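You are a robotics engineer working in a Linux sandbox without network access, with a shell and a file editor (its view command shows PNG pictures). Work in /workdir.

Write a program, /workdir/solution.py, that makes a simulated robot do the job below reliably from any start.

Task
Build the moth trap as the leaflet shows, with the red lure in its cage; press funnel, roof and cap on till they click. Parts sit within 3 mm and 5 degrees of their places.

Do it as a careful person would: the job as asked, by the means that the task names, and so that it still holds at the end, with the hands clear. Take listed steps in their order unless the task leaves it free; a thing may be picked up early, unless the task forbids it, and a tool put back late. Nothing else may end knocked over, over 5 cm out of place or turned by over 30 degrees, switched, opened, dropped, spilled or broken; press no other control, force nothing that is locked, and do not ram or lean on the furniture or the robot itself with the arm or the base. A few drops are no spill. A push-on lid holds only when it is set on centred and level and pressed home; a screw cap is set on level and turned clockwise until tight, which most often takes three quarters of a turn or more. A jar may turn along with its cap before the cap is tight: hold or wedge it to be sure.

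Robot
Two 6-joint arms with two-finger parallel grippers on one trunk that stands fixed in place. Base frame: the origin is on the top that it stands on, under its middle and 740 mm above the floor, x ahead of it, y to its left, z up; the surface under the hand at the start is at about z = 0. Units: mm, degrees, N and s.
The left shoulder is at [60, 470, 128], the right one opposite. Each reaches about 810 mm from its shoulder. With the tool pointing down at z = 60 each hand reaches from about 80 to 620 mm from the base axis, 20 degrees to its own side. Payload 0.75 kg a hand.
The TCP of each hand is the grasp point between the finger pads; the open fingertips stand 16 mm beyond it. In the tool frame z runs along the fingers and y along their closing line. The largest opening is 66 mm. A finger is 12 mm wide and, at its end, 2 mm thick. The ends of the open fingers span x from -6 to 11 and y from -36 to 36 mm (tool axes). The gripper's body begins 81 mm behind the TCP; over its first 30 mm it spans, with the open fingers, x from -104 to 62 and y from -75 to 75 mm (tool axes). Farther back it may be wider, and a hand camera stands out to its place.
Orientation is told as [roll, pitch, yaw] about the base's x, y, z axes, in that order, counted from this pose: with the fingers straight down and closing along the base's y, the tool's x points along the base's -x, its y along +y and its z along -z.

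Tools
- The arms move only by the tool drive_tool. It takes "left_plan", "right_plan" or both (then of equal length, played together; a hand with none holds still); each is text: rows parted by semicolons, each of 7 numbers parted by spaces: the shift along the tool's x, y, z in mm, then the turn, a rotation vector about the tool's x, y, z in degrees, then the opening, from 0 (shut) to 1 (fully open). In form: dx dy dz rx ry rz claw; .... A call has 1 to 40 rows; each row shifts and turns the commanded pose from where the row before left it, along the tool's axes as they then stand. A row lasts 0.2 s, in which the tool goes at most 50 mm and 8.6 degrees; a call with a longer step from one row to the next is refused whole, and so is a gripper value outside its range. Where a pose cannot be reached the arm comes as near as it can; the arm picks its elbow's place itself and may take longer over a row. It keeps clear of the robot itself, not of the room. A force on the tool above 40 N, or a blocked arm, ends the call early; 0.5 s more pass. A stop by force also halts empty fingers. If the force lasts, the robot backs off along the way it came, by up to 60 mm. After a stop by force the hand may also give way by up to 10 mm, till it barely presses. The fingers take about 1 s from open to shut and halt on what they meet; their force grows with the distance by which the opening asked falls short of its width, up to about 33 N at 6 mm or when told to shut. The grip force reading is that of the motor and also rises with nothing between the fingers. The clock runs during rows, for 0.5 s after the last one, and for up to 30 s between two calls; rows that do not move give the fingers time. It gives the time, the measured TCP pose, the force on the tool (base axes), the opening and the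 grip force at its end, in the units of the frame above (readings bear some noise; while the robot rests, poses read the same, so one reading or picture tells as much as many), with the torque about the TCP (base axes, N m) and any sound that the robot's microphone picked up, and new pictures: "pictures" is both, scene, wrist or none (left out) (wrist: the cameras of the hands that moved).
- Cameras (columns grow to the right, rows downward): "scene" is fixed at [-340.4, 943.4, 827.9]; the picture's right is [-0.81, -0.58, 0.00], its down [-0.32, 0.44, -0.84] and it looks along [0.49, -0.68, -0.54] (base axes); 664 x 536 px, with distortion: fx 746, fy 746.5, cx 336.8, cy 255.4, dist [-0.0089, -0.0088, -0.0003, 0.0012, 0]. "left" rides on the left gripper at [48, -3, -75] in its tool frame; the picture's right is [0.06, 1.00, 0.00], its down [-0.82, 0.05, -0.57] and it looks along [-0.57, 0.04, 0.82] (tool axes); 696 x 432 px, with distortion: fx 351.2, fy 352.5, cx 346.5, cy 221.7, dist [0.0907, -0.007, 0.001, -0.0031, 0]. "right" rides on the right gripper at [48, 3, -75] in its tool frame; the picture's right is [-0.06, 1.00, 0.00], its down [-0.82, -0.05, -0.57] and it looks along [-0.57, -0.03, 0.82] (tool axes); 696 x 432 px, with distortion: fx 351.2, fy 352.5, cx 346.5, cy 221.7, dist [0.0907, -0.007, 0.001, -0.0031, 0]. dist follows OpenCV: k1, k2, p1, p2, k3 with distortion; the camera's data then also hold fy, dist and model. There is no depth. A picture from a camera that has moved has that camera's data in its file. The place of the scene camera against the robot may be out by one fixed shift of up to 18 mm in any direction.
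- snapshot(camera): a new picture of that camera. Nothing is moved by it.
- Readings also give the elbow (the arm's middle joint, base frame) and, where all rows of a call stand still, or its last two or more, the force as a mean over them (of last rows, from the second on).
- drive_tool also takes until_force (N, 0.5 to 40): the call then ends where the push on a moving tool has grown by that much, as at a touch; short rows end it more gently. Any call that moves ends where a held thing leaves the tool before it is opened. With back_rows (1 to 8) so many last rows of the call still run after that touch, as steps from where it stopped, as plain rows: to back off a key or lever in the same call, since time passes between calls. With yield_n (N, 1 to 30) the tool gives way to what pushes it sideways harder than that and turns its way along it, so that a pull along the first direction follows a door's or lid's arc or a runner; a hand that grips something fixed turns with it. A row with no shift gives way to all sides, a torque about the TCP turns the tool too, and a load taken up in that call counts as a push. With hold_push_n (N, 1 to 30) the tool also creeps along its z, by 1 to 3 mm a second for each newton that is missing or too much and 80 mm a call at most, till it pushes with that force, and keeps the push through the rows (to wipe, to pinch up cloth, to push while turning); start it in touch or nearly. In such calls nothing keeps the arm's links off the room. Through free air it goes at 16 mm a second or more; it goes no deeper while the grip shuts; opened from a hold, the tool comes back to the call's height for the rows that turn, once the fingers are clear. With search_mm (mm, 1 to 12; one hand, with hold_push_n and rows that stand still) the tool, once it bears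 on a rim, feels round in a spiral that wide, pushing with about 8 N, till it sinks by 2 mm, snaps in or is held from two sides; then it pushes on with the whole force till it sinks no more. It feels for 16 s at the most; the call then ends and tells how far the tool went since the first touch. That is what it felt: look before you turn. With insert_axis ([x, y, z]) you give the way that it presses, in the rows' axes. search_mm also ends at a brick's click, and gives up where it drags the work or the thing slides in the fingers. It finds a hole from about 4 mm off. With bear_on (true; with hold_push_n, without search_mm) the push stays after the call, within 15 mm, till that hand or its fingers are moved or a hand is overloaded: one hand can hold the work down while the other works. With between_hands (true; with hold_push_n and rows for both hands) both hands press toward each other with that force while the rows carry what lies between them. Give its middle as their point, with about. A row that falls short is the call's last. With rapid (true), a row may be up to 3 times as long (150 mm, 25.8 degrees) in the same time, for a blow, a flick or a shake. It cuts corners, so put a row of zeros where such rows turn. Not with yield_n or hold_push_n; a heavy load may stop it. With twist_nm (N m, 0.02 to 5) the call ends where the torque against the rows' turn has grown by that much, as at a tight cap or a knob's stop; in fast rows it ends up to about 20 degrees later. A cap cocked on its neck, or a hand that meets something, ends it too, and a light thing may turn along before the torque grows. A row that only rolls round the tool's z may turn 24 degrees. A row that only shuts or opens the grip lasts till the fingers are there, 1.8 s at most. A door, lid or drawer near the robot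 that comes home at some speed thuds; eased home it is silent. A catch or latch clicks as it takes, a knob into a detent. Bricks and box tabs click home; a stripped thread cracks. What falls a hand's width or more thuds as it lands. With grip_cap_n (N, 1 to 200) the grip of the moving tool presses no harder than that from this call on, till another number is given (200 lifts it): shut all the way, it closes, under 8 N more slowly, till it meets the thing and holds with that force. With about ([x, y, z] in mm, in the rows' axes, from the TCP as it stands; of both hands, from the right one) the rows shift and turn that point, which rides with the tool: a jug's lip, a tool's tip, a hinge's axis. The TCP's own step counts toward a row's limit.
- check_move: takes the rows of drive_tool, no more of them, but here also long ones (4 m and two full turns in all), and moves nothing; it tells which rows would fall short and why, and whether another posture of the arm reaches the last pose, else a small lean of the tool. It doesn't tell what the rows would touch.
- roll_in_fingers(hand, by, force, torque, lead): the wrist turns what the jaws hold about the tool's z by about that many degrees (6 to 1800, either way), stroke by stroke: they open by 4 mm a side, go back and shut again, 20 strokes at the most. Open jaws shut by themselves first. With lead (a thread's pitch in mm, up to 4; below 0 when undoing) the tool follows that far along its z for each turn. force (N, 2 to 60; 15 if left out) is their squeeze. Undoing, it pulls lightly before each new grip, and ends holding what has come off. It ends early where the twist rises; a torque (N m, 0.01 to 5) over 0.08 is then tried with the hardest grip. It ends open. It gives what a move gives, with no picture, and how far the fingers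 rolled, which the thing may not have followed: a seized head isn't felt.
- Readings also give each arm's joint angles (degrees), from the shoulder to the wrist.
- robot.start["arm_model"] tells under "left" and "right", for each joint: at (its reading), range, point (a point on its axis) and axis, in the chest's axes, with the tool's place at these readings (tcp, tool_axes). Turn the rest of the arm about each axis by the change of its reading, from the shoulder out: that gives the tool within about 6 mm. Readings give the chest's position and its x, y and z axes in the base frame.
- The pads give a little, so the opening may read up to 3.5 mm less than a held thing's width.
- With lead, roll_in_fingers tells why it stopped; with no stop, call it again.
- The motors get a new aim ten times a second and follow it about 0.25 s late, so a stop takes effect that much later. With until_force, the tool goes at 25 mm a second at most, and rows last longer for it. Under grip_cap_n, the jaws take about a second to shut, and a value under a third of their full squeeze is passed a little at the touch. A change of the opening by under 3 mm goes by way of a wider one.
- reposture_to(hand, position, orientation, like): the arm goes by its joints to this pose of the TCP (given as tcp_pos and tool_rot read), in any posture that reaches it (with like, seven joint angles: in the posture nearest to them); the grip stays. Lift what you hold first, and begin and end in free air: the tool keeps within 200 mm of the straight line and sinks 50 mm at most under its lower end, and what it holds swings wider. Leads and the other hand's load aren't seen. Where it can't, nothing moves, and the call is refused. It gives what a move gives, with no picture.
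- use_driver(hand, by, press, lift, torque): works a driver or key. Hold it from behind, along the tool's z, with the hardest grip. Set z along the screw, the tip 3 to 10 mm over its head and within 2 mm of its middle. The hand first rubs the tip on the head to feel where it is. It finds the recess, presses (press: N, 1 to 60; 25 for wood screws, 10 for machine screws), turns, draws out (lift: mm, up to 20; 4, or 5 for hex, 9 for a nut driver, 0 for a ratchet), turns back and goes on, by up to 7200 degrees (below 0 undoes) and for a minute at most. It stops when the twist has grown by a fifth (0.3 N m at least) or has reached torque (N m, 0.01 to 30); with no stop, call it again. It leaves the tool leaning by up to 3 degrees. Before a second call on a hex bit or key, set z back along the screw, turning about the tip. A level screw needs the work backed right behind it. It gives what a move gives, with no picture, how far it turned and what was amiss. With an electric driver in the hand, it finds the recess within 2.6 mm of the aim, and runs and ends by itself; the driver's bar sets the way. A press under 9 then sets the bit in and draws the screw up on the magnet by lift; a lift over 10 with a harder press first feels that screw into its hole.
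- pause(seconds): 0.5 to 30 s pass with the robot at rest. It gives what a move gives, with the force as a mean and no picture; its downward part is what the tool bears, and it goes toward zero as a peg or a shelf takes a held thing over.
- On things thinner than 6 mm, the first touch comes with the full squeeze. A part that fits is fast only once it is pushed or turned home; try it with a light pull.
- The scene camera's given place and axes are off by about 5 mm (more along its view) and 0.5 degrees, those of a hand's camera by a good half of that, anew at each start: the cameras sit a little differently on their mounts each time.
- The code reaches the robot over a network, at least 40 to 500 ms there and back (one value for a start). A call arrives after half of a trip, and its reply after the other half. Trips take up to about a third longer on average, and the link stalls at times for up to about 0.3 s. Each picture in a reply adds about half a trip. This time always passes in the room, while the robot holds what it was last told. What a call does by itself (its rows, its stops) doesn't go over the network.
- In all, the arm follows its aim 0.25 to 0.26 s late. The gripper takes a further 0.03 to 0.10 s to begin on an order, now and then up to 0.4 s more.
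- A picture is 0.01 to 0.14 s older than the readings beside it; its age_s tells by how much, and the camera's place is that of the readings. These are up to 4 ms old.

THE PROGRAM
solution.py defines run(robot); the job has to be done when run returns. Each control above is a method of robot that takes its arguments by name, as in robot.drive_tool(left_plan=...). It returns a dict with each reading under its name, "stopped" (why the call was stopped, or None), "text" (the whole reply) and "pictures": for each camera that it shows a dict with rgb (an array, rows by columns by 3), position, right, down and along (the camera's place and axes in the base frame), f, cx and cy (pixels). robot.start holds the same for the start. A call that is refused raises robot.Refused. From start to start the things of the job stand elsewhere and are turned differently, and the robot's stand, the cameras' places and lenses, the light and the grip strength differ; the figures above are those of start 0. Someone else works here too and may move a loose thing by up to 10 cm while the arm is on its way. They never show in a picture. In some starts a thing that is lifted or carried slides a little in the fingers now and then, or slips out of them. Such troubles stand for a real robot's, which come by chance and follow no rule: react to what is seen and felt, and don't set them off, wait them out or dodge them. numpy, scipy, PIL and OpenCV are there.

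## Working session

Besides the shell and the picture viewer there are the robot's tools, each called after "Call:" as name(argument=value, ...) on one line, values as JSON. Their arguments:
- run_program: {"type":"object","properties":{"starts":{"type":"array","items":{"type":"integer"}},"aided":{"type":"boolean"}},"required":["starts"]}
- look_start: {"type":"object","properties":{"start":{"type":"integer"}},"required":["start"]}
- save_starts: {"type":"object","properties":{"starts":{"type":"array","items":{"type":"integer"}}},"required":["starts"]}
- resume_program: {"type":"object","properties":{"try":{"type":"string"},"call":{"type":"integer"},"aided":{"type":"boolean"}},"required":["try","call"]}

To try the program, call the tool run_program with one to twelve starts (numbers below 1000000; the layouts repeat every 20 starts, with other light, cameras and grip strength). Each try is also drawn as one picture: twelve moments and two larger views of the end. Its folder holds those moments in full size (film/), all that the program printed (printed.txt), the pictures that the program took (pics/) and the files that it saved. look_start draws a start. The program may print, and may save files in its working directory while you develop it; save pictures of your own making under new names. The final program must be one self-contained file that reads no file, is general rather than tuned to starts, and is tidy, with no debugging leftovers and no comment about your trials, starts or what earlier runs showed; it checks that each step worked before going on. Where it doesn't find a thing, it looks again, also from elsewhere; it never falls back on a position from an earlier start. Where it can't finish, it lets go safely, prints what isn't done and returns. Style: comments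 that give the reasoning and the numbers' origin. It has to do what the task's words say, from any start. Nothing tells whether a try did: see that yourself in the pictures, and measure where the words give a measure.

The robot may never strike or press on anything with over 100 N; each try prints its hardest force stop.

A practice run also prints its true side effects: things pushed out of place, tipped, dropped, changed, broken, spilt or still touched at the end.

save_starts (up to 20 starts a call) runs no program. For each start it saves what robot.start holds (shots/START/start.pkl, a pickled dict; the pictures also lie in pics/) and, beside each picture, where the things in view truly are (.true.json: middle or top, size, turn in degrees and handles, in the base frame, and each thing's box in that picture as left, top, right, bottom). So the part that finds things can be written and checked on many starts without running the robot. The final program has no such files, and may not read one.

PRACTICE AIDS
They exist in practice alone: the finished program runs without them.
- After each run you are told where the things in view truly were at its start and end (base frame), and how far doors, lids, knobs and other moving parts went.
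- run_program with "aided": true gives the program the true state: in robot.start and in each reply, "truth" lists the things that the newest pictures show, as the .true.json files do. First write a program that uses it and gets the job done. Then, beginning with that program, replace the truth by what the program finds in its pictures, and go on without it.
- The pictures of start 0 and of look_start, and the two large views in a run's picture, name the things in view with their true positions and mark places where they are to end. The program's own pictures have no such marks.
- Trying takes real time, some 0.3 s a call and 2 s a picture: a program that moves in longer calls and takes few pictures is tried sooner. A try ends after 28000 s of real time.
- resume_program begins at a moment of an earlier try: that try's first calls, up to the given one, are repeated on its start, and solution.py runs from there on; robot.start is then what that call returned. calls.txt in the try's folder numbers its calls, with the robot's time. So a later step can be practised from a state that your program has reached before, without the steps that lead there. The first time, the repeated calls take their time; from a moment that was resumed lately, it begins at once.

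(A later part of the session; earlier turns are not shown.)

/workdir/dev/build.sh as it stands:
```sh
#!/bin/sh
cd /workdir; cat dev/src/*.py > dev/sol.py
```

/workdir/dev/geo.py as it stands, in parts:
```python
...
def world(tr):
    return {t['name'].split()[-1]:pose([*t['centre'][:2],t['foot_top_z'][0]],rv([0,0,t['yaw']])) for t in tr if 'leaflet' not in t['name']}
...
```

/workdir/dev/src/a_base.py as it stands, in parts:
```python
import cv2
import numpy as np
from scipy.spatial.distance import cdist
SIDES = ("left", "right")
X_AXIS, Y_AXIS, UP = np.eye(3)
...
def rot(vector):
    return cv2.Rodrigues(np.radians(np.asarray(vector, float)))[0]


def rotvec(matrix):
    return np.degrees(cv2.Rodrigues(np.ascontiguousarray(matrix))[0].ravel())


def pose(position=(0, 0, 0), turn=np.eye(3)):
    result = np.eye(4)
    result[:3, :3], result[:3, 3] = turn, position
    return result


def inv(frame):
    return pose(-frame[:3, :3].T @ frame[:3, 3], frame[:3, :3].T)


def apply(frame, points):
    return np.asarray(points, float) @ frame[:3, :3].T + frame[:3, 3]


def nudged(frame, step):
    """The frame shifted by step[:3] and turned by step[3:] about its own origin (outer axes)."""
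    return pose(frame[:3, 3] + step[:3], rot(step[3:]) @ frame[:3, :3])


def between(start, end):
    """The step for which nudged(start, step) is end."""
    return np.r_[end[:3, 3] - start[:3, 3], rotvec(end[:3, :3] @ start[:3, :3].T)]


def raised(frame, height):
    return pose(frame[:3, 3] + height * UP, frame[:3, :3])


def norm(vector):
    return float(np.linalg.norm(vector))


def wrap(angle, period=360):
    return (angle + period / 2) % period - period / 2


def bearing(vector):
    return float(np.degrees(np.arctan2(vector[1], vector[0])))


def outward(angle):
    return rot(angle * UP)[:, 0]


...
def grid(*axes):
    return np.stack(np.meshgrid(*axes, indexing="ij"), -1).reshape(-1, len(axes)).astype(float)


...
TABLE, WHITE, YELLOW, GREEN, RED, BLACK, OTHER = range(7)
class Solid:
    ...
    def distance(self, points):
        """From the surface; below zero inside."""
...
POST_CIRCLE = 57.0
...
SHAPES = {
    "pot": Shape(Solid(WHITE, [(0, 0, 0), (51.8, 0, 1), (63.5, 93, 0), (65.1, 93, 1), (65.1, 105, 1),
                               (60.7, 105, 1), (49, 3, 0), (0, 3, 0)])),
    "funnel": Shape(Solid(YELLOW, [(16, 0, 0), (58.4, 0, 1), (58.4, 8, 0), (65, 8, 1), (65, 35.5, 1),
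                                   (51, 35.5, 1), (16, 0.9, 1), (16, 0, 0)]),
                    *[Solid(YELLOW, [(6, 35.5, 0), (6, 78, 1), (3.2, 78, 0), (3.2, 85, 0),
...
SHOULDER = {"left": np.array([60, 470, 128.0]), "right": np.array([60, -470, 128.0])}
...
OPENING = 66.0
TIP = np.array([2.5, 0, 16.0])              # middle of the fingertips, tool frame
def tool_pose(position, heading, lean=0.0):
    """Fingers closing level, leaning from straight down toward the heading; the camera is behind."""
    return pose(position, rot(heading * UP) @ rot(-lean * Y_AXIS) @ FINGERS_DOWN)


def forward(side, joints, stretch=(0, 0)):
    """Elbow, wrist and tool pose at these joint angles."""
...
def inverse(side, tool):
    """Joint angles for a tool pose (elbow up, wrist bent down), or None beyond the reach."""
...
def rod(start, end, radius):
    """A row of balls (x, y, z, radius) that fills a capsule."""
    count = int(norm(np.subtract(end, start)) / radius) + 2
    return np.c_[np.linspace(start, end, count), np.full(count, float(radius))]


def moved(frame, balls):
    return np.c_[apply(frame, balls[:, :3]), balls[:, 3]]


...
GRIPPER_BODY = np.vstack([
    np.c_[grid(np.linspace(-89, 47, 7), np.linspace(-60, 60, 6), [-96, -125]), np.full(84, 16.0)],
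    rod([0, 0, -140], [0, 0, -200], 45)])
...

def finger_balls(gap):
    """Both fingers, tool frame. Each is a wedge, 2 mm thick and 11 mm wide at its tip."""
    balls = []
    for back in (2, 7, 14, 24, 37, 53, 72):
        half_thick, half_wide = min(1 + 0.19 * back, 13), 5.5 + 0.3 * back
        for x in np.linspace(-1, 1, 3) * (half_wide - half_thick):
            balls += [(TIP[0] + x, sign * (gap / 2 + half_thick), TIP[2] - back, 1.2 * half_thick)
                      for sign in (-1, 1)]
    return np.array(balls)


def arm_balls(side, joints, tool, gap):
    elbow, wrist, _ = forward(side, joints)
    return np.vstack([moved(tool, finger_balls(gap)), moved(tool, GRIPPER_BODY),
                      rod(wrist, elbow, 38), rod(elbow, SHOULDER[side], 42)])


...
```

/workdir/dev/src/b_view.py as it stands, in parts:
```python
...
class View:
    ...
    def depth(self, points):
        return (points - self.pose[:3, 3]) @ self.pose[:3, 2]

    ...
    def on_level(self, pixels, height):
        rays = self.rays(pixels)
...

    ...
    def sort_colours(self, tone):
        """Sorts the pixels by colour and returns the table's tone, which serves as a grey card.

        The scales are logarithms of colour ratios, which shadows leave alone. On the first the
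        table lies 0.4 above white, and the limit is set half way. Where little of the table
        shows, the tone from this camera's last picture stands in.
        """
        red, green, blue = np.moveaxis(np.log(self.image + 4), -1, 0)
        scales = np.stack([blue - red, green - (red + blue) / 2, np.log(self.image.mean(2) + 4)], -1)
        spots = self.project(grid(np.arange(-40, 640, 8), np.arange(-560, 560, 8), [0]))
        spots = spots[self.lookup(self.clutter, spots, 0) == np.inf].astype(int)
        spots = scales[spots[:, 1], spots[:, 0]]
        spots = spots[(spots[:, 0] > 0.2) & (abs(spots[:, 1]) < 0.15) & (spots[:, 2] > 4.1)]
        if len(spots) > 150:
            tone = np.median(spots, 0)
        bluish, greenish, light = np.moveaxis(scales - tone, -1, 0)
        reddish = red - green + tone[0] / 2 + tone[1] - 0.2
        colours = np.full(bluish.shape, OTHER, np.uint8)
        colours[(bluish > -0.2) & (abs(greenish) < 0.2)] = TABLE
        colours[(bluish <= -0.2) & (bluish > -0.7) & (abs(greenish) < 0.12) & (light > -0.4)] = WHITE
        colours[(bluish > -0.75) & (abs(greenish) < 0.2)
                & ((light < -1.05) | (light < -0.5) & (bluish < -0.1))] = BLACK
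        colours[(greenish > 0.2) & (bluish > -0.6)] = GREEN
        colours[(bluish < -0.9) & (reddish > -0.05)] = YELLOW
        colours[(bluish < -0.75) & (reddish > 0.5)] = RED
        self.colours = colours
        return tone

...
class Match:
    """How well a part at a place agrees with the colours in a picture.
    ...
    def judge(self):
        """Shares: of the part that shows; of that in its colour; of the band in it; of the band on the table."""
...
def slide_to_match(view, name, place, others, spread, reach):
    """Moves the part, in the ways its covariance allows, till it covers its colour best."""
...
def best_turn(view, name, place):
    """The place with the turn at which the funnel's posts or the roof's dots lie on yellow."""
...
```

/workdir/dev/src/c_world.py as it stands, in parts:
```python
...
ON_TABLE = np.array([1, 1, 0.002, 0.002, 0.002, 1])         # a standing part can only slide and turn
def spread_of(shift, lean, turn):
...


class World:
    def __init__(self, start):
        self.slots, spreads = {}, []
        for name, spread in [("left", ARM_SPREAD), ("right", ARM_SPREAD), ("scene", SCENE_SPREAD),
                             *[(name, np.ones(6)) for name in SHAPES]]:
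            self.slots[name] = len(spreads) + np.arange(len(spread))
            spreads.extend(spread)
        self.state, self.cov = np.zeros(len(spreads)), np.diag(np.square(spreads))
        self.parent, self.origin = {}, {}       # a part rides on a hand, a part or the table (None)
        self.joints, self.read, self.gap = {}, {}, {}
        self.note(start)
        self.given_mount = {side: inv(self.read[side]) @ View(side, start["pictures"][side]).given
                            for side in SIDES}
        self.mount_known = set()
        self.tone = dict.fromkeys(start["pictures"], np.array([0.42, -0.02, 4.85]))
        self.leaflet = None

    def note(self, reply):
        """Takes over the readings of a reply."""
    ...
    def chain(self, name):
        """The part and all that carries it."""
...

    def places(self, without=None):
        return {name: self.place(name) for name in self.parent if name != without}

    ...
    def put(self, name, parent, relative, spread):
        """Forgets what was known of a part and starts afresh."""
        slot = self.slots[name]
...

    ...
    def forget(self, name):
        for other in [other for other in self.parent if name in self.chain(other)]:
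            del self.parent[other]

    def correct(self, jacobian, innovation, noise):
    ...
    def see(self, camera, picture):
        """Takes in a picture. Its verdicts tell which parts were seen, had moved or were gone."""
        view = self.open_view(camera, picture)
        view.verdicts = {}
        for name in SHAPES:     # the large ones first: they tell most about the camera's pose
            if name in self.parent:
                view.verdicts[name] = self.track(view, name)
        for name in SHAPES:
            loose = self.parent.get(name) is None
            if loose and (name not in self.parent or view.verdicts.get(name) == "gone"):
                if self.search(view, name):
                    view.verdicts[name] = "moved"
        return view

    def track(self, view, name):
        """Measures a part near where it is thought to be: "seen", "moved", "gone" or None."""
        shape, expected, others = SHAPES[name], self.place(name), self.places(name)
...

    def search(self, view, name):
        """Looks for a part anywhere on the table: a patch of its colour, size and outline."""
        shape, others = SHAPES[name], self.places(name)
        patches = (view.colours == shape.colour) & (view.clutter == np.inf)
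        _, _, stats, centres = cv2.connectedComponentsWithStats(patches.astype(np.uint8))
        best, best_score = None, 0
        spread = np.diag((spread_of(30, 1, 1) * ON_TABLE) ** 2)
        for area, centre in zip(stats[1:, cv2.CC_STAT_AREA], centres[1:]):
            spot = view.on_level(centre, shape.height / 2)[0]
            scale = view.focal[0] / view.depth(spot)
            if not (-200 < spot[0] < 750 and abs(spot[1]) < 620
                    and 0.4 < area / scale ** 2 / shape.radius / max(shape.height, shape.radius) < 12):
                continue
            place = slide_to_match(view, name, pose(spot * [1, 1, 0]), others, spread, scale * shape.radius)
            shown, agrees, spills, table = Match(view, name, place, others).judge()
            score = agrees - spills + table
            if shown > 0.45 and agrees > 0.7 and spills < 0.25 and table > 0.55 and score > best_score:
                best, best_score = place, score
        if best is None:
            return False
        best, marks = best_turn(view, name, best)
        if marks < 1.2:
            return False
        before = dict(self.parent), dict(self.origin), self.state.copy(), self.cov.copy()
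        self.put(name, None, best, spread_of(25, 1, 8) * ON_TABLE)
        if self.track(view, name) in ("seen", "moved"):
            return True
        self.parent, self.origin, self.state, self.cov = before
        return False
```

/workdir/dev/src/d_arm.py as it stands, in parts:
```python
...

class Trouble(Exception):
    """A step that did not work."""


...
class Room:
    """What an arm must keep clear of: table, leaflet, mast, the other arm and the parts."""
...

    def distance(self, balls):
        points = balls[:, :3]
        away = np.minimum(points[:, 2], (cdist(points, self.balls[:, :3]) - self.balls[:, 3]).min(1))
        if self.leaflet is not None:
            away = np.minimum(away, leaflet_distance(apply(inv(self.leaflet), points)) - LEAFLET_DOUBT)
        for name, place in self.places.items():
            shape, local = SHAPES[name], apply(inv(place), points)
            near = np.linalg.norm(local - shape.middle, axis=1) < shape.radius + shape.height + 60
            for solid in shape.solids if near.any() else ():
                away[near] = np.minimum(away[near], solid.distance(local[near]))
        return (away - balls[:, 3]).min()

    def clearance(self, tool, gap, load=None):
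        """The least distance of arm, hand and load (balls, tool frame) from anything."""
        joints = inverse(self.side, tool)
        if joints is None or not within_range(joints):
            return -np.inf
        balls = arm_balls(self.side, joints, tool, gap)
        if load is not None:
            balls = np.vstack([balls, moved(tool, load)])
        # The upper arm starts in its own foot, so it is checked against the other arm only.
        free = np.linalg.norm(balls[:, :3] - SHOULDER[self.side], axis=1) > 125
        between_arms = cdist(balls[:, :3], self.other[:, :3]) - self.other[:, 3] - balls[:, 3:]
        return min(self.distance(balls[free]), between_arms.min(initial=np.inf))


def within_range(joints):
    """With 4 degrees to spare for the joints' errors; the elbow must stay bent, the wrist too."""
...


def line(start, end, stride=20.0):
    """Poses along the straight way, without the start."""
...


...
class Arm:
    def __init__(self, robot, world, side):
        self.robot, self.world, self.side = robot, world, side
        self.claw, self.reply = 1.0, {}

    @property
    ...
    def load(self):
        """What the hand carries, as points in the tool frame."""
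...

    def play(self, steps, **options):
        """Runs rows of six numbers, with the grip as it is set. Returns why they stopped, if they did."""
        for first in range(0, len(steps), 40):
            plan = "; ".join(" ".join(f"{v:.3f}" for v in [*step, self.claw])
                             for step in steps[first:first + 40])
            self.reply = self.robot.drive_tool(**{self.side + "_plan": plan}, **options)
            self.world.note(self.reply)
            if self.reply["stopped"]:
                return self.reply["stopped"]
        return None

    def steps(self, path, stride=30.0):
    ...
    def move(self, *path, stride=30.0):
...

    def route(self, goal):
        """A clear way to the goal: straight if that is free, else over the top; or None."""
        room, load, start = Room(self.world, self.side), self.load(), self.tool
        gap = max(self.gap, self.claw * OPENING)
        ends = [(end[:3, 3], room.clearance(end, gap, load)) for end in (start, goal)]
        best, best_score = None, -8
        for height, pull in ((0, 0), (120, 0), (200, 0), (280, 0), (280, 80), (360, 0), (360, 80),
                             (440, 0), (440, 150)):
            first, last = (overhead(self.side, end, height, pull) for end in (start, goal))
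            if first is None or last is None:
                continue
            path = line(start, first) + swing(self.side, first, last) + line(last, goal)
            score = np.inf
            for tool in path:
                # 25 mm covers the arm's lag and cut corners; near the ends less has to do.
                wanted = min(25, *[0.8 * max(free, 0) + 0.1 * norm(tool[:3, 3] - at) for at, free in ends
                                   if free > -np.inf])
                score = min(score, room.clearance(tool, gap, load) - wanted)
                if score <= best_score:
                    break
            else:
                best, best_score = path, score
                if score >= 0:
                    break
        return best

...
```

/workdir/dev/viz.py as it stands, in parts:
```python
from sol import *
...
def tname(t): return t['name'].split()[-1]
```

```bash
cd /workdir && python3 - <<'EOF'
p='dev/src/b_view.py';s=open(p).read()
s=s.replace('''        The scales are logarithms of colour ratios, which shadows leave alone. On the first the
        table lies 0.4 above white, and the limit is set half way. Where little of the table
        shows, the tone from this camera's last picture stands in.''','''        The scales are logarithms of colour ratios, which shadows leave alone. On the first the
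        table scatters by 0.1 and white lies 0.35 below it, but only 0.15 where the table's blue
        shines on it. Where little of the table shows, the camera's last tone stands in.''')
s=s.replace('''        colours[(bluish > -0.2) & (abs(greenish) < 0.2)] = TABLE
        colours[(bluish <= -0.2) & (bluish > -0.7) & (abs(greenish) < 0.12) & (light > -0.4)] = WHITE
''','''        colours[(bluish > -0.12) & (abs(greenish) < 0.12)] = TABLE
        colours[(bluish < -0.15) & (bluish > -0.7) & (abs(greenish) < 0.1) & (light > -0.5)] = WHITE
''')
s=s.replace("colours[(greenish > 0.2) & (bluish > -0.6)] = GREEN","colours[(greenish > np.where(light > -0.8, 0.13, 0.2)) & (bluish > -0.6)] = GREEN")
open(p,'w').write(s)

p='dev/src/c_world.py';s=open(p).read()
s=s.replace('''        for name in SHAPES:
            loose = self.parent.get(name) is None
            if loose and (name not in self.parent or view.verdicts.get(name) == "gone"):
                if self.search(view, name):
                    view.verdicts[name] = "moved"
        return view
''','''        for name in SHAPES:
            missed = view.verdicts.get(name) == "gone" and self.chain(name)[-1] not in SIDES
            if missed and not any(view.verdicts.get(other) in ("seen", "moved")
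                                  for other in self.stack(self.chain(name)[-1])):
                self.lost.add(self.chain(name)[-1])
            if name not in self.parent or self.chain(name)[-1] in self.lost:
                if self.search(view, name):
                    view.verdicts[name] = "moved"
            if view.verdicts.get(name) in ("seen", "moved"):
                self.lost.discard(self.chain(name)[-1])
        return view
''')
s=s.replace('''        self.leaflet = None
''','''        self.leaflet = None
        self.lost = set()                       # parts that are no longer where they were last seen
''')
s=s.replace('''    def places(self, without=None):''','''    def stack(self, name):
        """All the parts that ride on this hand or part, and the part itself."""
        return [other for other in self.parent if name in self.chain(other)]

    def places(self, without=None):''')
s=s.replace('''        for other in [other for other in self.parent if name in self.chain(other)]:
            del self.parent[other]
''','''        for other in self.stack(name):
            del self.parent[other]
        self.lost.discard(name)

    def doubt(self, name, base):
        """The standard error, across the level, of where one hand or part is against another."""
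        jacobian = self.jacobian(lambda state: (self.place(name, state) - self.place(base, state))[:2, 3],
                                 self.chain(name) + self.chain(base))
        return np.sqrt(np.linalg.eigvalsh(jacobian @ self.cov @ jacobian.T)[-1])
''')
a=s.index("    def search(")
s=s[:a]+'''    def search(self, view, name):
        """Looks for a part anywhere on the table: a patch of its colour, size and outline."""
        shape, root = SHAPES[name], self.chain(name)[-1]
        on_root = inv(self.place(root)) @ self.place(name) if root != name else np.eye(4)
        others = {other: place for other, place in self.places().items()
                  if self.chain(other)[-1] not in {root, *self.lost}}
        patches = (view.colours == shape.colour) & (view.clutter == np.inf)
        _, _, stats, centres = cv2.connectedComponentsWithStats(patches.astype(np.uint8))
        best, best_score = None, 0
        spread = np.diag((spread_of(30, 1, 1) * ON_TABLE) ** 2)
        for area, centre in zip(stats[1:, cv2.CC_STAT_AREA], centres[1:]):
            spot = view.on_level(centre, on_root[2, 3] + shape.height / 2)[0]
            scale = view.focal[0] / view.depth(spot)
            if not (-200 < spot[0] < 750 and abs(spot[1]) < 620
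                    and 0.4 < area / scale ** 2 / shape.radius / max(shape.height, shape.radius) < 12):
                continue
            place = slide_to_match(view, name, pose(spot - shape.middle), others, spread, scale * shape.radius)
            shown, agrees, spills, table = Match(view, name, place, others).judge()
            score = agrees - spills + table
            if shown > 0.45 and agrees > 0.7 and spills < 0.25 and table > 0.55 and score > best_score:
                best, best_score = place, score
        if best is None:
            return False
        best, marks = best_turn(view, name, best)
        if marks < 1.2:
            return False
        before = dict(self.parent), dict(self.origin), self.state.copy(), self.cov.copy()
        self.put(root, None, best @ inv(on_root), spread_of(25, 1, 8) * ON_TABLE)
        if self.track(view, name) in ("seen", "moved"):
            return True
        self.parent, self.origin, self.state, self.cov = before
        return False
'''
open(p,'w').write(s)

p='dev/src/d_arm.py';s=open(p).read()
s=s.replace('''            self.world.note(self.reply)
            if self.reply["stopped"]:''','''            self.world.note(self.reply)
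            self.heard += self.reply.get("heard") or ""
            if self.held and self.gap < self.least_gap:
                raise Trouble(f"the {self.held} slipped out of the fingers")
            if self.reply["stopped"]:''')
s=s.replace('''        self.claw, self.reply = 1.0, {}
''','''        self.claw, self.reply, self.heard = 1.0, {}, ""
        self.least_gap = 0.0        # below this the fingers have lost what they held
''')
s=s.replace('''    def route(self, goal):''','''    def set_claw(self, opening):
        self.claw = opening / OPENING
        self.play([np.zeros(6)] * 3)

    @property
    def push(self):
        """How hard the tool is pushed up, friction included."""
        return self.reply[self.side + "_ft_force"][2]

    def sink(self, goal, by):
        """One small step down that also takes out most of the error across and in the turn.

        The joints stick within about 2.5 mm either way. On a way down that never turns back they
        keep to one side of that band, and such steps hold the tool within about 0.5 mm of its line.
        """
        step = 0.7 * between(self.tool, goal)
        step[2] = -by
        self.move(nudged(self.tool, step), stride=6)

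    def descend(self, goal, height, tolerance, limit):
        """Comes down to a height over goal(), in line with it. Tells whether the way was free.

        It takes the arm about 1.4 N to trail its aim by one more mm, so something is in the way
        once the aim has run ahead of the tool by more than the joints' play and the limit allow.
        """
        ahead, waited = 0.0, 0
        while True:
            error = between(self.tool, goal())
            left, before = -error[2] - height, self.tool[2, 3]
            off = max(norm(error[:2]), norm(error[3:]))
            if left < 0.7 and (off < tolerance or waited == 4):
                return True
            waited += left < 0.7
            by = 0 if left < 0.7 else np.clip(left / 3, 1.2, 8) / (2 if off > tolerance + left / 6 else 1)
            self.sink(goal(), by)
            ahead = max(ahead + by - (before - self.tool[2, 3]), 0)
            if ahead > PLAY + limit / STIFFNESS:
                return False

    def route(self, goal):''')
s=s.replace('''class Trouble(Exception):''','''PLAY, STIFFNESS = 7.0, 1.4      # of the tool, up and down: mm, and N for each mm


class Trouble(Exception):''')
open(p,'w').write(s)
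EOF
cat > dev/src/e_plan.py <<'EOF'


# ----------------------------------------------------------------------------
# How the parts are held and where they go
# ----------------------------------------------------------------------------

# Where the fingertips go: distance from the part's axis and height; and the width between them.
# The pot is taken by its rim, the funnel by a post, the roof by its boss, the cage by its collar.
Hold = namedtuple("Hold", "radius height width")
HOLDS = {"pot": Hold(63, 90, 4.4), "funnel": Hold(POST_CIRCLE, 50, 12), "roof": Hold(0, 24, 42),
         "cage": Hold(0, 34, 31), "lure": Hold(0, 11, 13), "cap": Hold(0, 10, 42)}

# In the leaflet's order: what a part sits on and how high; how far above that it first meets it;
# and how far above that it is let go, as the fingers can't follow. Parts that click go all the way.
Seat = namedtuple("Seat", "base height entry release")
SEATS = {"funnel": Seat("pot", 97, 8, 0), "roof": Seat("funnel", 78, 10, 0),
         "cage": Seat("roof", 0, 40, 11), "lure": Seat("cage", 2, 51, 45), "cap": Seat("roof", 32, 21, 0)}
HOVER = 30.0        # the height over a part or its entry from which the hand comes straight down

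Grasp = namedtuple("Grasp", "cost side tool opening")


def radial(side, point):
    return bearing(point - SHOULDER[side])


def awkwardness(side, tool):
    """Zero for a hand that leans away from its shoulder by 20 degrees, which suits both the table
    and the top of the trap; it grows with a turned wrist and a stretched elbow."""
    joints = inverse(side, tool)
    if joints is None or not within_range(joints):
        return np.inf
    easy = tool_pose(tool[:3, 3], radial(side, tool[:3, 3]), 20)
    turn = rotvec(easy[:3, :3].T @ tool[:3, :3])
    return norm(turn * [1 / 15, 1 / 12, 1 / 40]) + max(50 - joints[2], 0) / 10


def tightness(clearance, least, ample):
    return np.inf if clearance < least else 4 * max(ample - clearance, 0) / (ample - least)


def grips(name, place):
    """Tool poses that hold the part."""
    hold = HOLDS[name]
    for turn, lean in grid(np.arange(0, 360, 15), np.arange(-10, 51, 10)):
        tool = tool_pose([0, 0, 0], turn, lean)
        # Rim and posts are pinched from inside and outside, so that the pads bear the overhang.
        for angle in (turn + 90, turn - 90) if hold.radius else (0,):
            if name == "funnel":
                if abs(wrap(angle - 45, 90)) > 30:
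                    continue
                angle -= wrap(angle - 45, 90)
            tips = hold.radius * outward(angle) + hold.height * UP
            yield place @ pose(tips - tool[:3, :3] @ TIP, tool[:3, :3])


def best_grasp(world, name, places, afterward, sides=SIDES):
    """The best way to take a part, or None; afterward(side, tool) is the cost of what follows."""
    options = sorted(((awkwardness(side, tool), side, tool) for tool in grips(name, places[name])
                      for side in sides), key=lambda option: option[0])
    rest = {other: place for other, place in places.items() if other != name}
    rooms = {side: Room(world, side, rest, alone=True) for side in sides}
    itself, best = Room(world, sides[0], {name: places[name]}, alone=True), Grasp(14, None, None, 0)
    for cost, side, tool in options:
        if cost > best.cost:
            break
        for opening in sorted({OPENING, min(HOLDS[name].width + 18, OPENING)}, reverse=True):
            free = min(rooms[side].clearance(raised(tool, height), opening, table=height > 0)
                       for height in (0, HOVER, 2 * HOVER))
            total = cost + tightness(free, 3, 18) + (opening < OPENING)
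            if total < best.cost and itself.distance(moved(tool, hand_balls(opening))) > 0.5:
                total += afterward(side, tool)
                if total < best.cost:
                    best = Grasp(total, side, tool, opening)
    return best if best.side else None


def best_turn_at(room, name, goal, held, heights, step=15):
    """Cost and turn about the goal's axis with which the hand best brings a part there.

    held is the part's pose in the tool frame; the hand must be free at all the given heights.
    """
    options = []
    for turn in range(0, 360, step):
        tools = [raised(goal @ pose(turn=rot(turn * UP)), height) @ inv(held) for height in heights]
        options.append((max(awkwardness(room.side, tool) for tool in (tools[0], tools[-1])), turn, tools))
    best = np.inf, None
    for cost, turn, tools in sorted(options, key=lambda option: option[0]):
        if cost >= best[0]:
            break
        opening = min(HOLDS[name].width + 14, OPENING)
        free = [room.clearance(tool, opening) for tool in tools]
        cost += tightness(free[0], 0.5, 3) + tightness(free[-1], 5, 15)
        if cost < best[0]:
            best = cost, turn
    return best


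def seating(world, side, name, places, held):
    """Cost and turn for putting a held part in its seat. The roof fits in four turns only."""
    seat = SEATS[name]
    room = Room(world, side, {other: place for other, place in places.items() if other != name}, alone=True)
    return best_turn_at(room, name, places[seat.base] @ pose(seat.height * UP), held,
                        (seat.release, seat.entry + HOVER), 90 if name == "roof" else 15)


def plan_fitting(world, name, places):
    """The best grasp with which a part can go straight into its seat, or None."""
    return best_grasp(world, name, places, lambda side, tool: seating(
        world, side, name, places, inv(tool) @ places[name])[0])


def cost_of_rest(world, names, places):
    """Of fitting these parts one after the other, with the trap growing where it stands."""
    places, total = dict(places), 0
    for name in names:
        grasp = plan_fitting(world, name, places)
        if grasp is None:
            return np.inf
        total += grasp.cost
        places[name] = places[SEATS[name].base] @ pose(SEATS[name].height * UP)
    return total


def elbow_room(world, spot, radius, places):
    """How far a disc on the table stands from the other things."""
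    room = Room(world, SIDES[0], places, alone=True)
    return room.distance(np.array([[*spot, height, radius] for height in (10, 60)]), table=False)
EOF
python3 - <<'EOF'
p='/workdir/dev/src/d_arm.py';s=open(p).read()
s=s.replace('''    def distance(self, balls):
        points = balls[:, :3]
        away = np.minimum(points[:, 2], (cdist(points, self.balls[:, :3]) - self.balls[:, 3]).min(1))
''','''    def distance(self, balls, table=True):
        """The least distance of the balls from anything. The table is known best: where it is not
        to count in full, 3 mm over it are as good as 18 mm from anything else."""
        points = balls[:, :3]
        away = (cdist(points, self.balls[:, :3]) - self.balls[:, 3]).min(1)
        away = np.minimum(away, points[:, 2] + (0 if table else 15))
''')
s=s.replace("def clearance(self, tool, gap, load=None):","def clearance(self, tool, gap, load=None, table=True):")
s=s.replace("self.distance(balls[free]),","self.distance(balls[free], table),")
open(p,'w').write(s)
p='/workdir/dev/src/a_base.py';s=open(p).read()
s=s.replace('''def arm_balls(side, joints, tool, gap):
    elbow, wrist, _ = forward(side, joints)
    return np.vstack([moved(tool, finger_balls(gap)), moved(tool, GRIPPER_BODY),
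                      rod(wrist, elbow, 38), rod(elbow, SHOULDER[side], 42)])''','''def hand_balls(gap):
    """Fingers and body, tool frame."""
    return np.vstack([FINGER + gap / 2 * np.eye(4)[1], (FINGER + gap / 2 * np.eye(4)[1]) * [1, -1, 1, 1],
                      GRIPPER_BODY])


def arm_balls(side, joints, tool, gap):
    elbow, wrist, _ = forward(side, joints)
    return np.vstack([moved(tool, hand_balls(gap)), rod(wrist, elbow, 38), rod(elbow, SHOULDER[side], 42)])''')
a=s.index("def finger_balls(gap)");b=s.index("def hand_balls")
s=s[:a]+'''def finger_balls():
    """One finger, with its pad at y = 0. It is a wedge, 2 mm thick and 11 mm wide at its tip."""
    balls = []
    for back in (2, 7, 14, 24, 37, 53, 72):
        half_thick, half_wide = min(1 + 0.19 * back, 13), 5.5 + 0.3 * back
        balls += [(TIP[0] + x, half_thick, TIP[2] - back, 1.2 * half_thick)
                  for x in np.linspace(-1, 1, 3) * (half_wide - half_thick)]
    return np.array(balls)


FINGER = finger_balls()


'''+s[b:]
s=s.replace("import cv2\n","from collections import namedtuple\n\nimport cv2\n",1)
open(p,'w').write(s)
p='/workdir/dev/src/e_plan.py';s=open(p).read()
s=s[:s.index("def elbow_room")]+'''def elbow_room(world, spot, radius, places):
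    """How far a disc on the table stands from the other things."""
    room = Room(world, SIDES[0], {}, alone=True)
    fixed = room.distance(np.array([[*spot, 0, radius]]), floor=-np.inf)
    return min([fixed] + [norm(apply(place, SHAPES[name].middle)[:2] - spot) - radius - SHAPES[name].radius
                          for name, place in places.items()])
'''
s=s.replace("rooms[side].clearance(raised(tool, height), opening, table=height > 0)","rooms[side].clearance(raised(tool, height), opening, floor=-15)")
s=s.replace('''            free = min(rooms[side]''','''            # The table's height is known best: 3 mm over it are as good as 18 from anything else.
            free = min(rooms[side]''')
s=s.replace("itself.distance(moved(tool, hand_balls(opening))) > 0.5","itself.distance(moved(tool, hand_balls(opening))) > 0.5")
open(p,'w').write(s)
p='/workdir/dev/src/d_arm.py';s=open(p).read()
s=s.replace('''    def distance(self, balls, table=True):
        """The least distance of the balls from anything. The table is known best: where it is not
        to count in full, 3 mm over it are as good as 18 mm from anything else."""
''','''    def distance(self, balls, floor=0.0):
        """The least distance of the balls from anything, with the table counted at the height floor."""
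''').replace("points[:, 2] + (0 if table else 15))","points[:, 2] - floor)").replace("load=None, table=True","load=None, floor=0.0").replace("balls[free], table)","balls[free], floor)")
open(p,'w').write(s)
EOF
sh dev/build.sh; cat > dev/t14.py <<'EOF'
from viz import *
import json,glob,sys,time
def layout(s):
    st=pickle.load(open(f'shots/{s}/start.pkl','rb'));T={}
    for f in glob.glob(f'shots/{s}/pics/*.true.json'): T.update({tname(t):t for t in json.load(open(f))['things']})
    w=World(st)
    if 'leaflet' in T:
        L=T['leaflet'];w.leaflet=pose([L['centre'][0],L['centre'][1],0],rot((L['yaw']+90)*UP))@pose([-96.5,0,0])
    return w,{n:pose([*T[n]['centre'][:2],0],rot(T[n]['yaw']*UP)) for n in SHAPES if n in T}
if __name__=='__main__':
  for s in eval(sys.argv[1]):
    w,P=layout(s);t=time.time();out=[];Q=dict(P)
    for n in SEATS:
        if n not in Q: out.append(n+' ?');Q[n]=None
        else:
            g=plan_fitting(w,n,{k:v for k,v in Q.items() if v is not None});out.append(f'{n} {g.side[0]}{g.cost:.1f}' if g else n+' NONE')
        Q[n]=Q[SEATS[n].base]@pose(SEATS[n].height*UP)
    g=best_grasp(w,'pot',P,lambda *a:0)
    print(s,P['pot'][:2,3],f'pot {g.side[0]}{g.cost:.1f}' if g else 'pot NONE',*out,f'{time.time()-t:.1f}s')
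EOF
export OMP_NUM_THREADS=1; python3 dev/t14.py "range(10)" > /tmp/a.txt 2>&1 & python3 dev/t14.py "range(10,20)" > /tmp/b.txt 2>&1; wait; cat /tmp/a.txt /tmp/b.txt
```

```text
0 [210.  71.] pot l0.0 funnel l0.2 roof r2.0 cage l0.4 lure l2.6 cap l5.2 11.5s
1 [518.  -6.] pot r0.8 funnel l2.7 roof r4.4 cage r5.1 lure l5.1 cap r5.0 20.9s
2 [421.  93.] pot l0.1 funnel l0.2 roof l1.9 cage r5.9 lure l5.7 cap l0.3 16.5s
3 [103. 143.] pot l0.0 funnel l0.2 roof r3.1 cage l0.1 lure l0.3 cap l0.2 2.7s
4 [159. 134.] pot l0.1 funnel l0.1 roof r2.8 cage l1.7 lure l0.4 cap l4.1 9.1s
5 [194. 127.] pot r0.0 funnel l0.1 roof r3.2 cage l0.3 lure NONE cap r3.4 13.5s
6 [349. 143.] pot l0.2 funnel l0.3 roof r5.2 cage l2.9 lure l0.1 cap l0.3 7.2s
7 [345. 126.] pot l0.2 funnel l0.3 roof l4.2 cage l0.4 lure l0.3 cap l6.6 7.1s
8 [157.  47.] pot r0.1 funnel l0.3 roof r0.2 cage r0.5 lure l0.1 cap r5.1 8.1s
9 [405.  82.] pot l0.2 funnel l0.2 roof r4.6 cage l1.7 lure l3.6 cap r5.0 15.3s
10 [193. 132.] pot r0.0 funnel l0.3 roof l0.9 cage r3.7 lure l4.0 cap r5.8 17.9s
11 [204.  45.] pot l0.1 funnel l0.3 roof r0.7 cage r2.6 lure l2.0 cap r0.4 5.0s
12 [368. 396.] pot l0.1 funnel l0.3 roof l2.6 cage l0.2 lure l0.2 cap l0.2 1.7s
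13 [318.  -2.] pot r0.2 funnel l0.3 roof r1.0 cage r1.0 lure r0.8 cap r0.6 2.2s
14 [213.  -8.] pot l0.1 funnel l0.1 roof r0.7 cage l3.6 lure l0.4 cap r0.1 5.8s
15 [190.  51.] pot l0.0 funnel l0.2 roof r1.1 cage l0.9 lure l2.1 cap l0.2 3.1s
16 [408.  75.] pot l0.1 funnel l0.2 roof r4.3 cage l0.7 lure l2.9 cap r5.2 13.8s
17 [149.  60.] pot l0.0 funnel l0.2 roof r0.8 cage r3.3 lure l1.1 cap r1.3 8.8s
18 [286.  30.] pot l0.1 funnel l0.0 roof r1.0 cage l0.2 lure l6.3 cap l1.8 5.3s
19 [327. 105.] pot l0.0 funnel l0.0 roof r3.7 cage r4.8 lure l2.0 cap l0.3 15.0s
```

```bash
cd /workdir && ls dev/src && export OMP_NUM_THREADS=1 && python3 -m cProfile -s tottime dev/t14.py "[1]" | head -22 | cut -c1-150
```

```text
a_base.py
b_view.py
c_world.py
d_arm.py
e_plan.py
1 [518.  -6.] pot r0.8 funnel l2.7 roof r4.4 cage r5.1 lure l5.1 cap r5.0 22.1s
         5880244 function calls (5859900 primitive calls) in 23.342 seconds

   Ordered by: internal time

   ncalls  tottime  percall  cumtime  percall filename:lineno(function)
    27417    2.629    0.000    4.019    0.000 sol.py:117(distance)
    96580    1.429    0.000    1.429    0.000 {Rodrigues}
     5506    1.237    0.000    9.983    0.002 sol.py:945(distance)
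   155591    1.234    0.000    1.234    0.000 {method 'reduce' of 'numpy.ufunc' objects}
   159759    1.142    0.000    2.189    0.000 _linalg.py:2623(norm)
    73894    0.928    0.000    1.743    0.000 sol.py:29(inv)
   187812    0.911    0.000    1.258    0.000 _twodim_base_impl.py:176(eye)
    51202    0.894    0.000    3.187    0.000 sol.py:204(inverse)
    19891    0.825    0.000    1.089    0.000 _index_tricks_impl.py:344(__getitem__)
     1104    0.760    0.001    7.135    0.006 sol.py:1217(best_turn_at)
   176798    0.728    0.000    1.921    0.000 sol.py:23(pose)
    34102    0.588    0.000    0.609    0.000 sol.py:33(apply)
     9902    0.521    0.000    0.521    0.000 {built-in method scipy.spatial._distance_pybind.cdist_euclidean}
    27453    0.357    0.000    0.410    0.000 _function_base_impl.py:1391(diff)
     8806    0.344    0.000    0.632    0.000 function_base.py:26(linspace)
   126768    0.337    0.000    0.337    0.000 {method 'dot' of 'numpy.ndarray' objects}
```

```bash
cd /workdir && sed -n '/^class Room/,/^def line/p' dev/src/d_arm.py
```

```text
class Room:
    """What an arm must keep clear of: table, leaflet, mast, the other arm and the parts."""

    def __init__(self, world, side, places=None, alone=False):
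        self.side, self.leaflet = side, world.leaflet
        self.places = places if places is not None else {
            name: place for name, place in world.places().items() if world.chain(name)[-1] != side}
        other = other_side(side)
        self.balls = np.vstack([MAST, *ARM_FEET.values()])
        self.other = np.zeros((0, 4)) if alone else arm_balls(
            other, world.joints[other], world.place(other), world.gap[other])

    def distance(self, balls, floor=0.0):
        """The least distance of the balls from anything, with the table counted at the height floor."""
        points = balls[:, :3]
        away = (cdist(points, self.balls[:, :3]) - self.balls[:, 3]).min(1)
        away = np.minimum(away, points[:, 2] - floor)
        if self.leaflet is not None:
            away = np.minimum(away, leaflet_distance(apply(inv(self.leaflet), points)) - LEAFLET_DOUBT)
        for name, place in self.places.items():
            shape, local = SHAPES[name], apply(inv(place), points)
            near = np.linalg.norm(local - shape.middle, axis=1) < shape.radius + shape.height + 60
            for solid in shape.solids if near.any() else ():
                away[near] = np.minimum(away[near], solid.distance(local[near]))
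        return (away - balls[:, 3]).min()

    def clearance(self, tool, gap, load=None, floor=0.0):
        """The least distance of arm, hand and load (balls, tool frame) from anything."""
        joints = inverse(self.side, tool)
        if joints is None or not within_range(joints):
            return -np.inf
        balls = arm_balls(self.side, joints, tool, gap)
        if load is not None:
            balls = np.vstack([balls, moved(tool, load)])
        # The upper arm starts in its own foot, so it is checked against the other arm only.
        free = np.linalg.norm(balls[:, :3] - SHOULDER[self.side], axis=1) > 125
        between_arms = cdist(balls[:, :3], self.other[:, :3]) - self.other[:, 3] - balls[:, 3:]
        return min(self.distance(balls[free], floor), between_arms.min(initial=np.inf))


def within_range(joints):
    """With 4 degrees to spare for the joints' errors; the elbow must stay bent, the wrist too."""
    return bool((joints > JOINT_RANGE[0] + 4).all() and (joints < JOINT_RANGE[1] - 4).all()
                and joints[2] > 33 and joints[4] > 12)


def line(start, end, stride=20.0):
```

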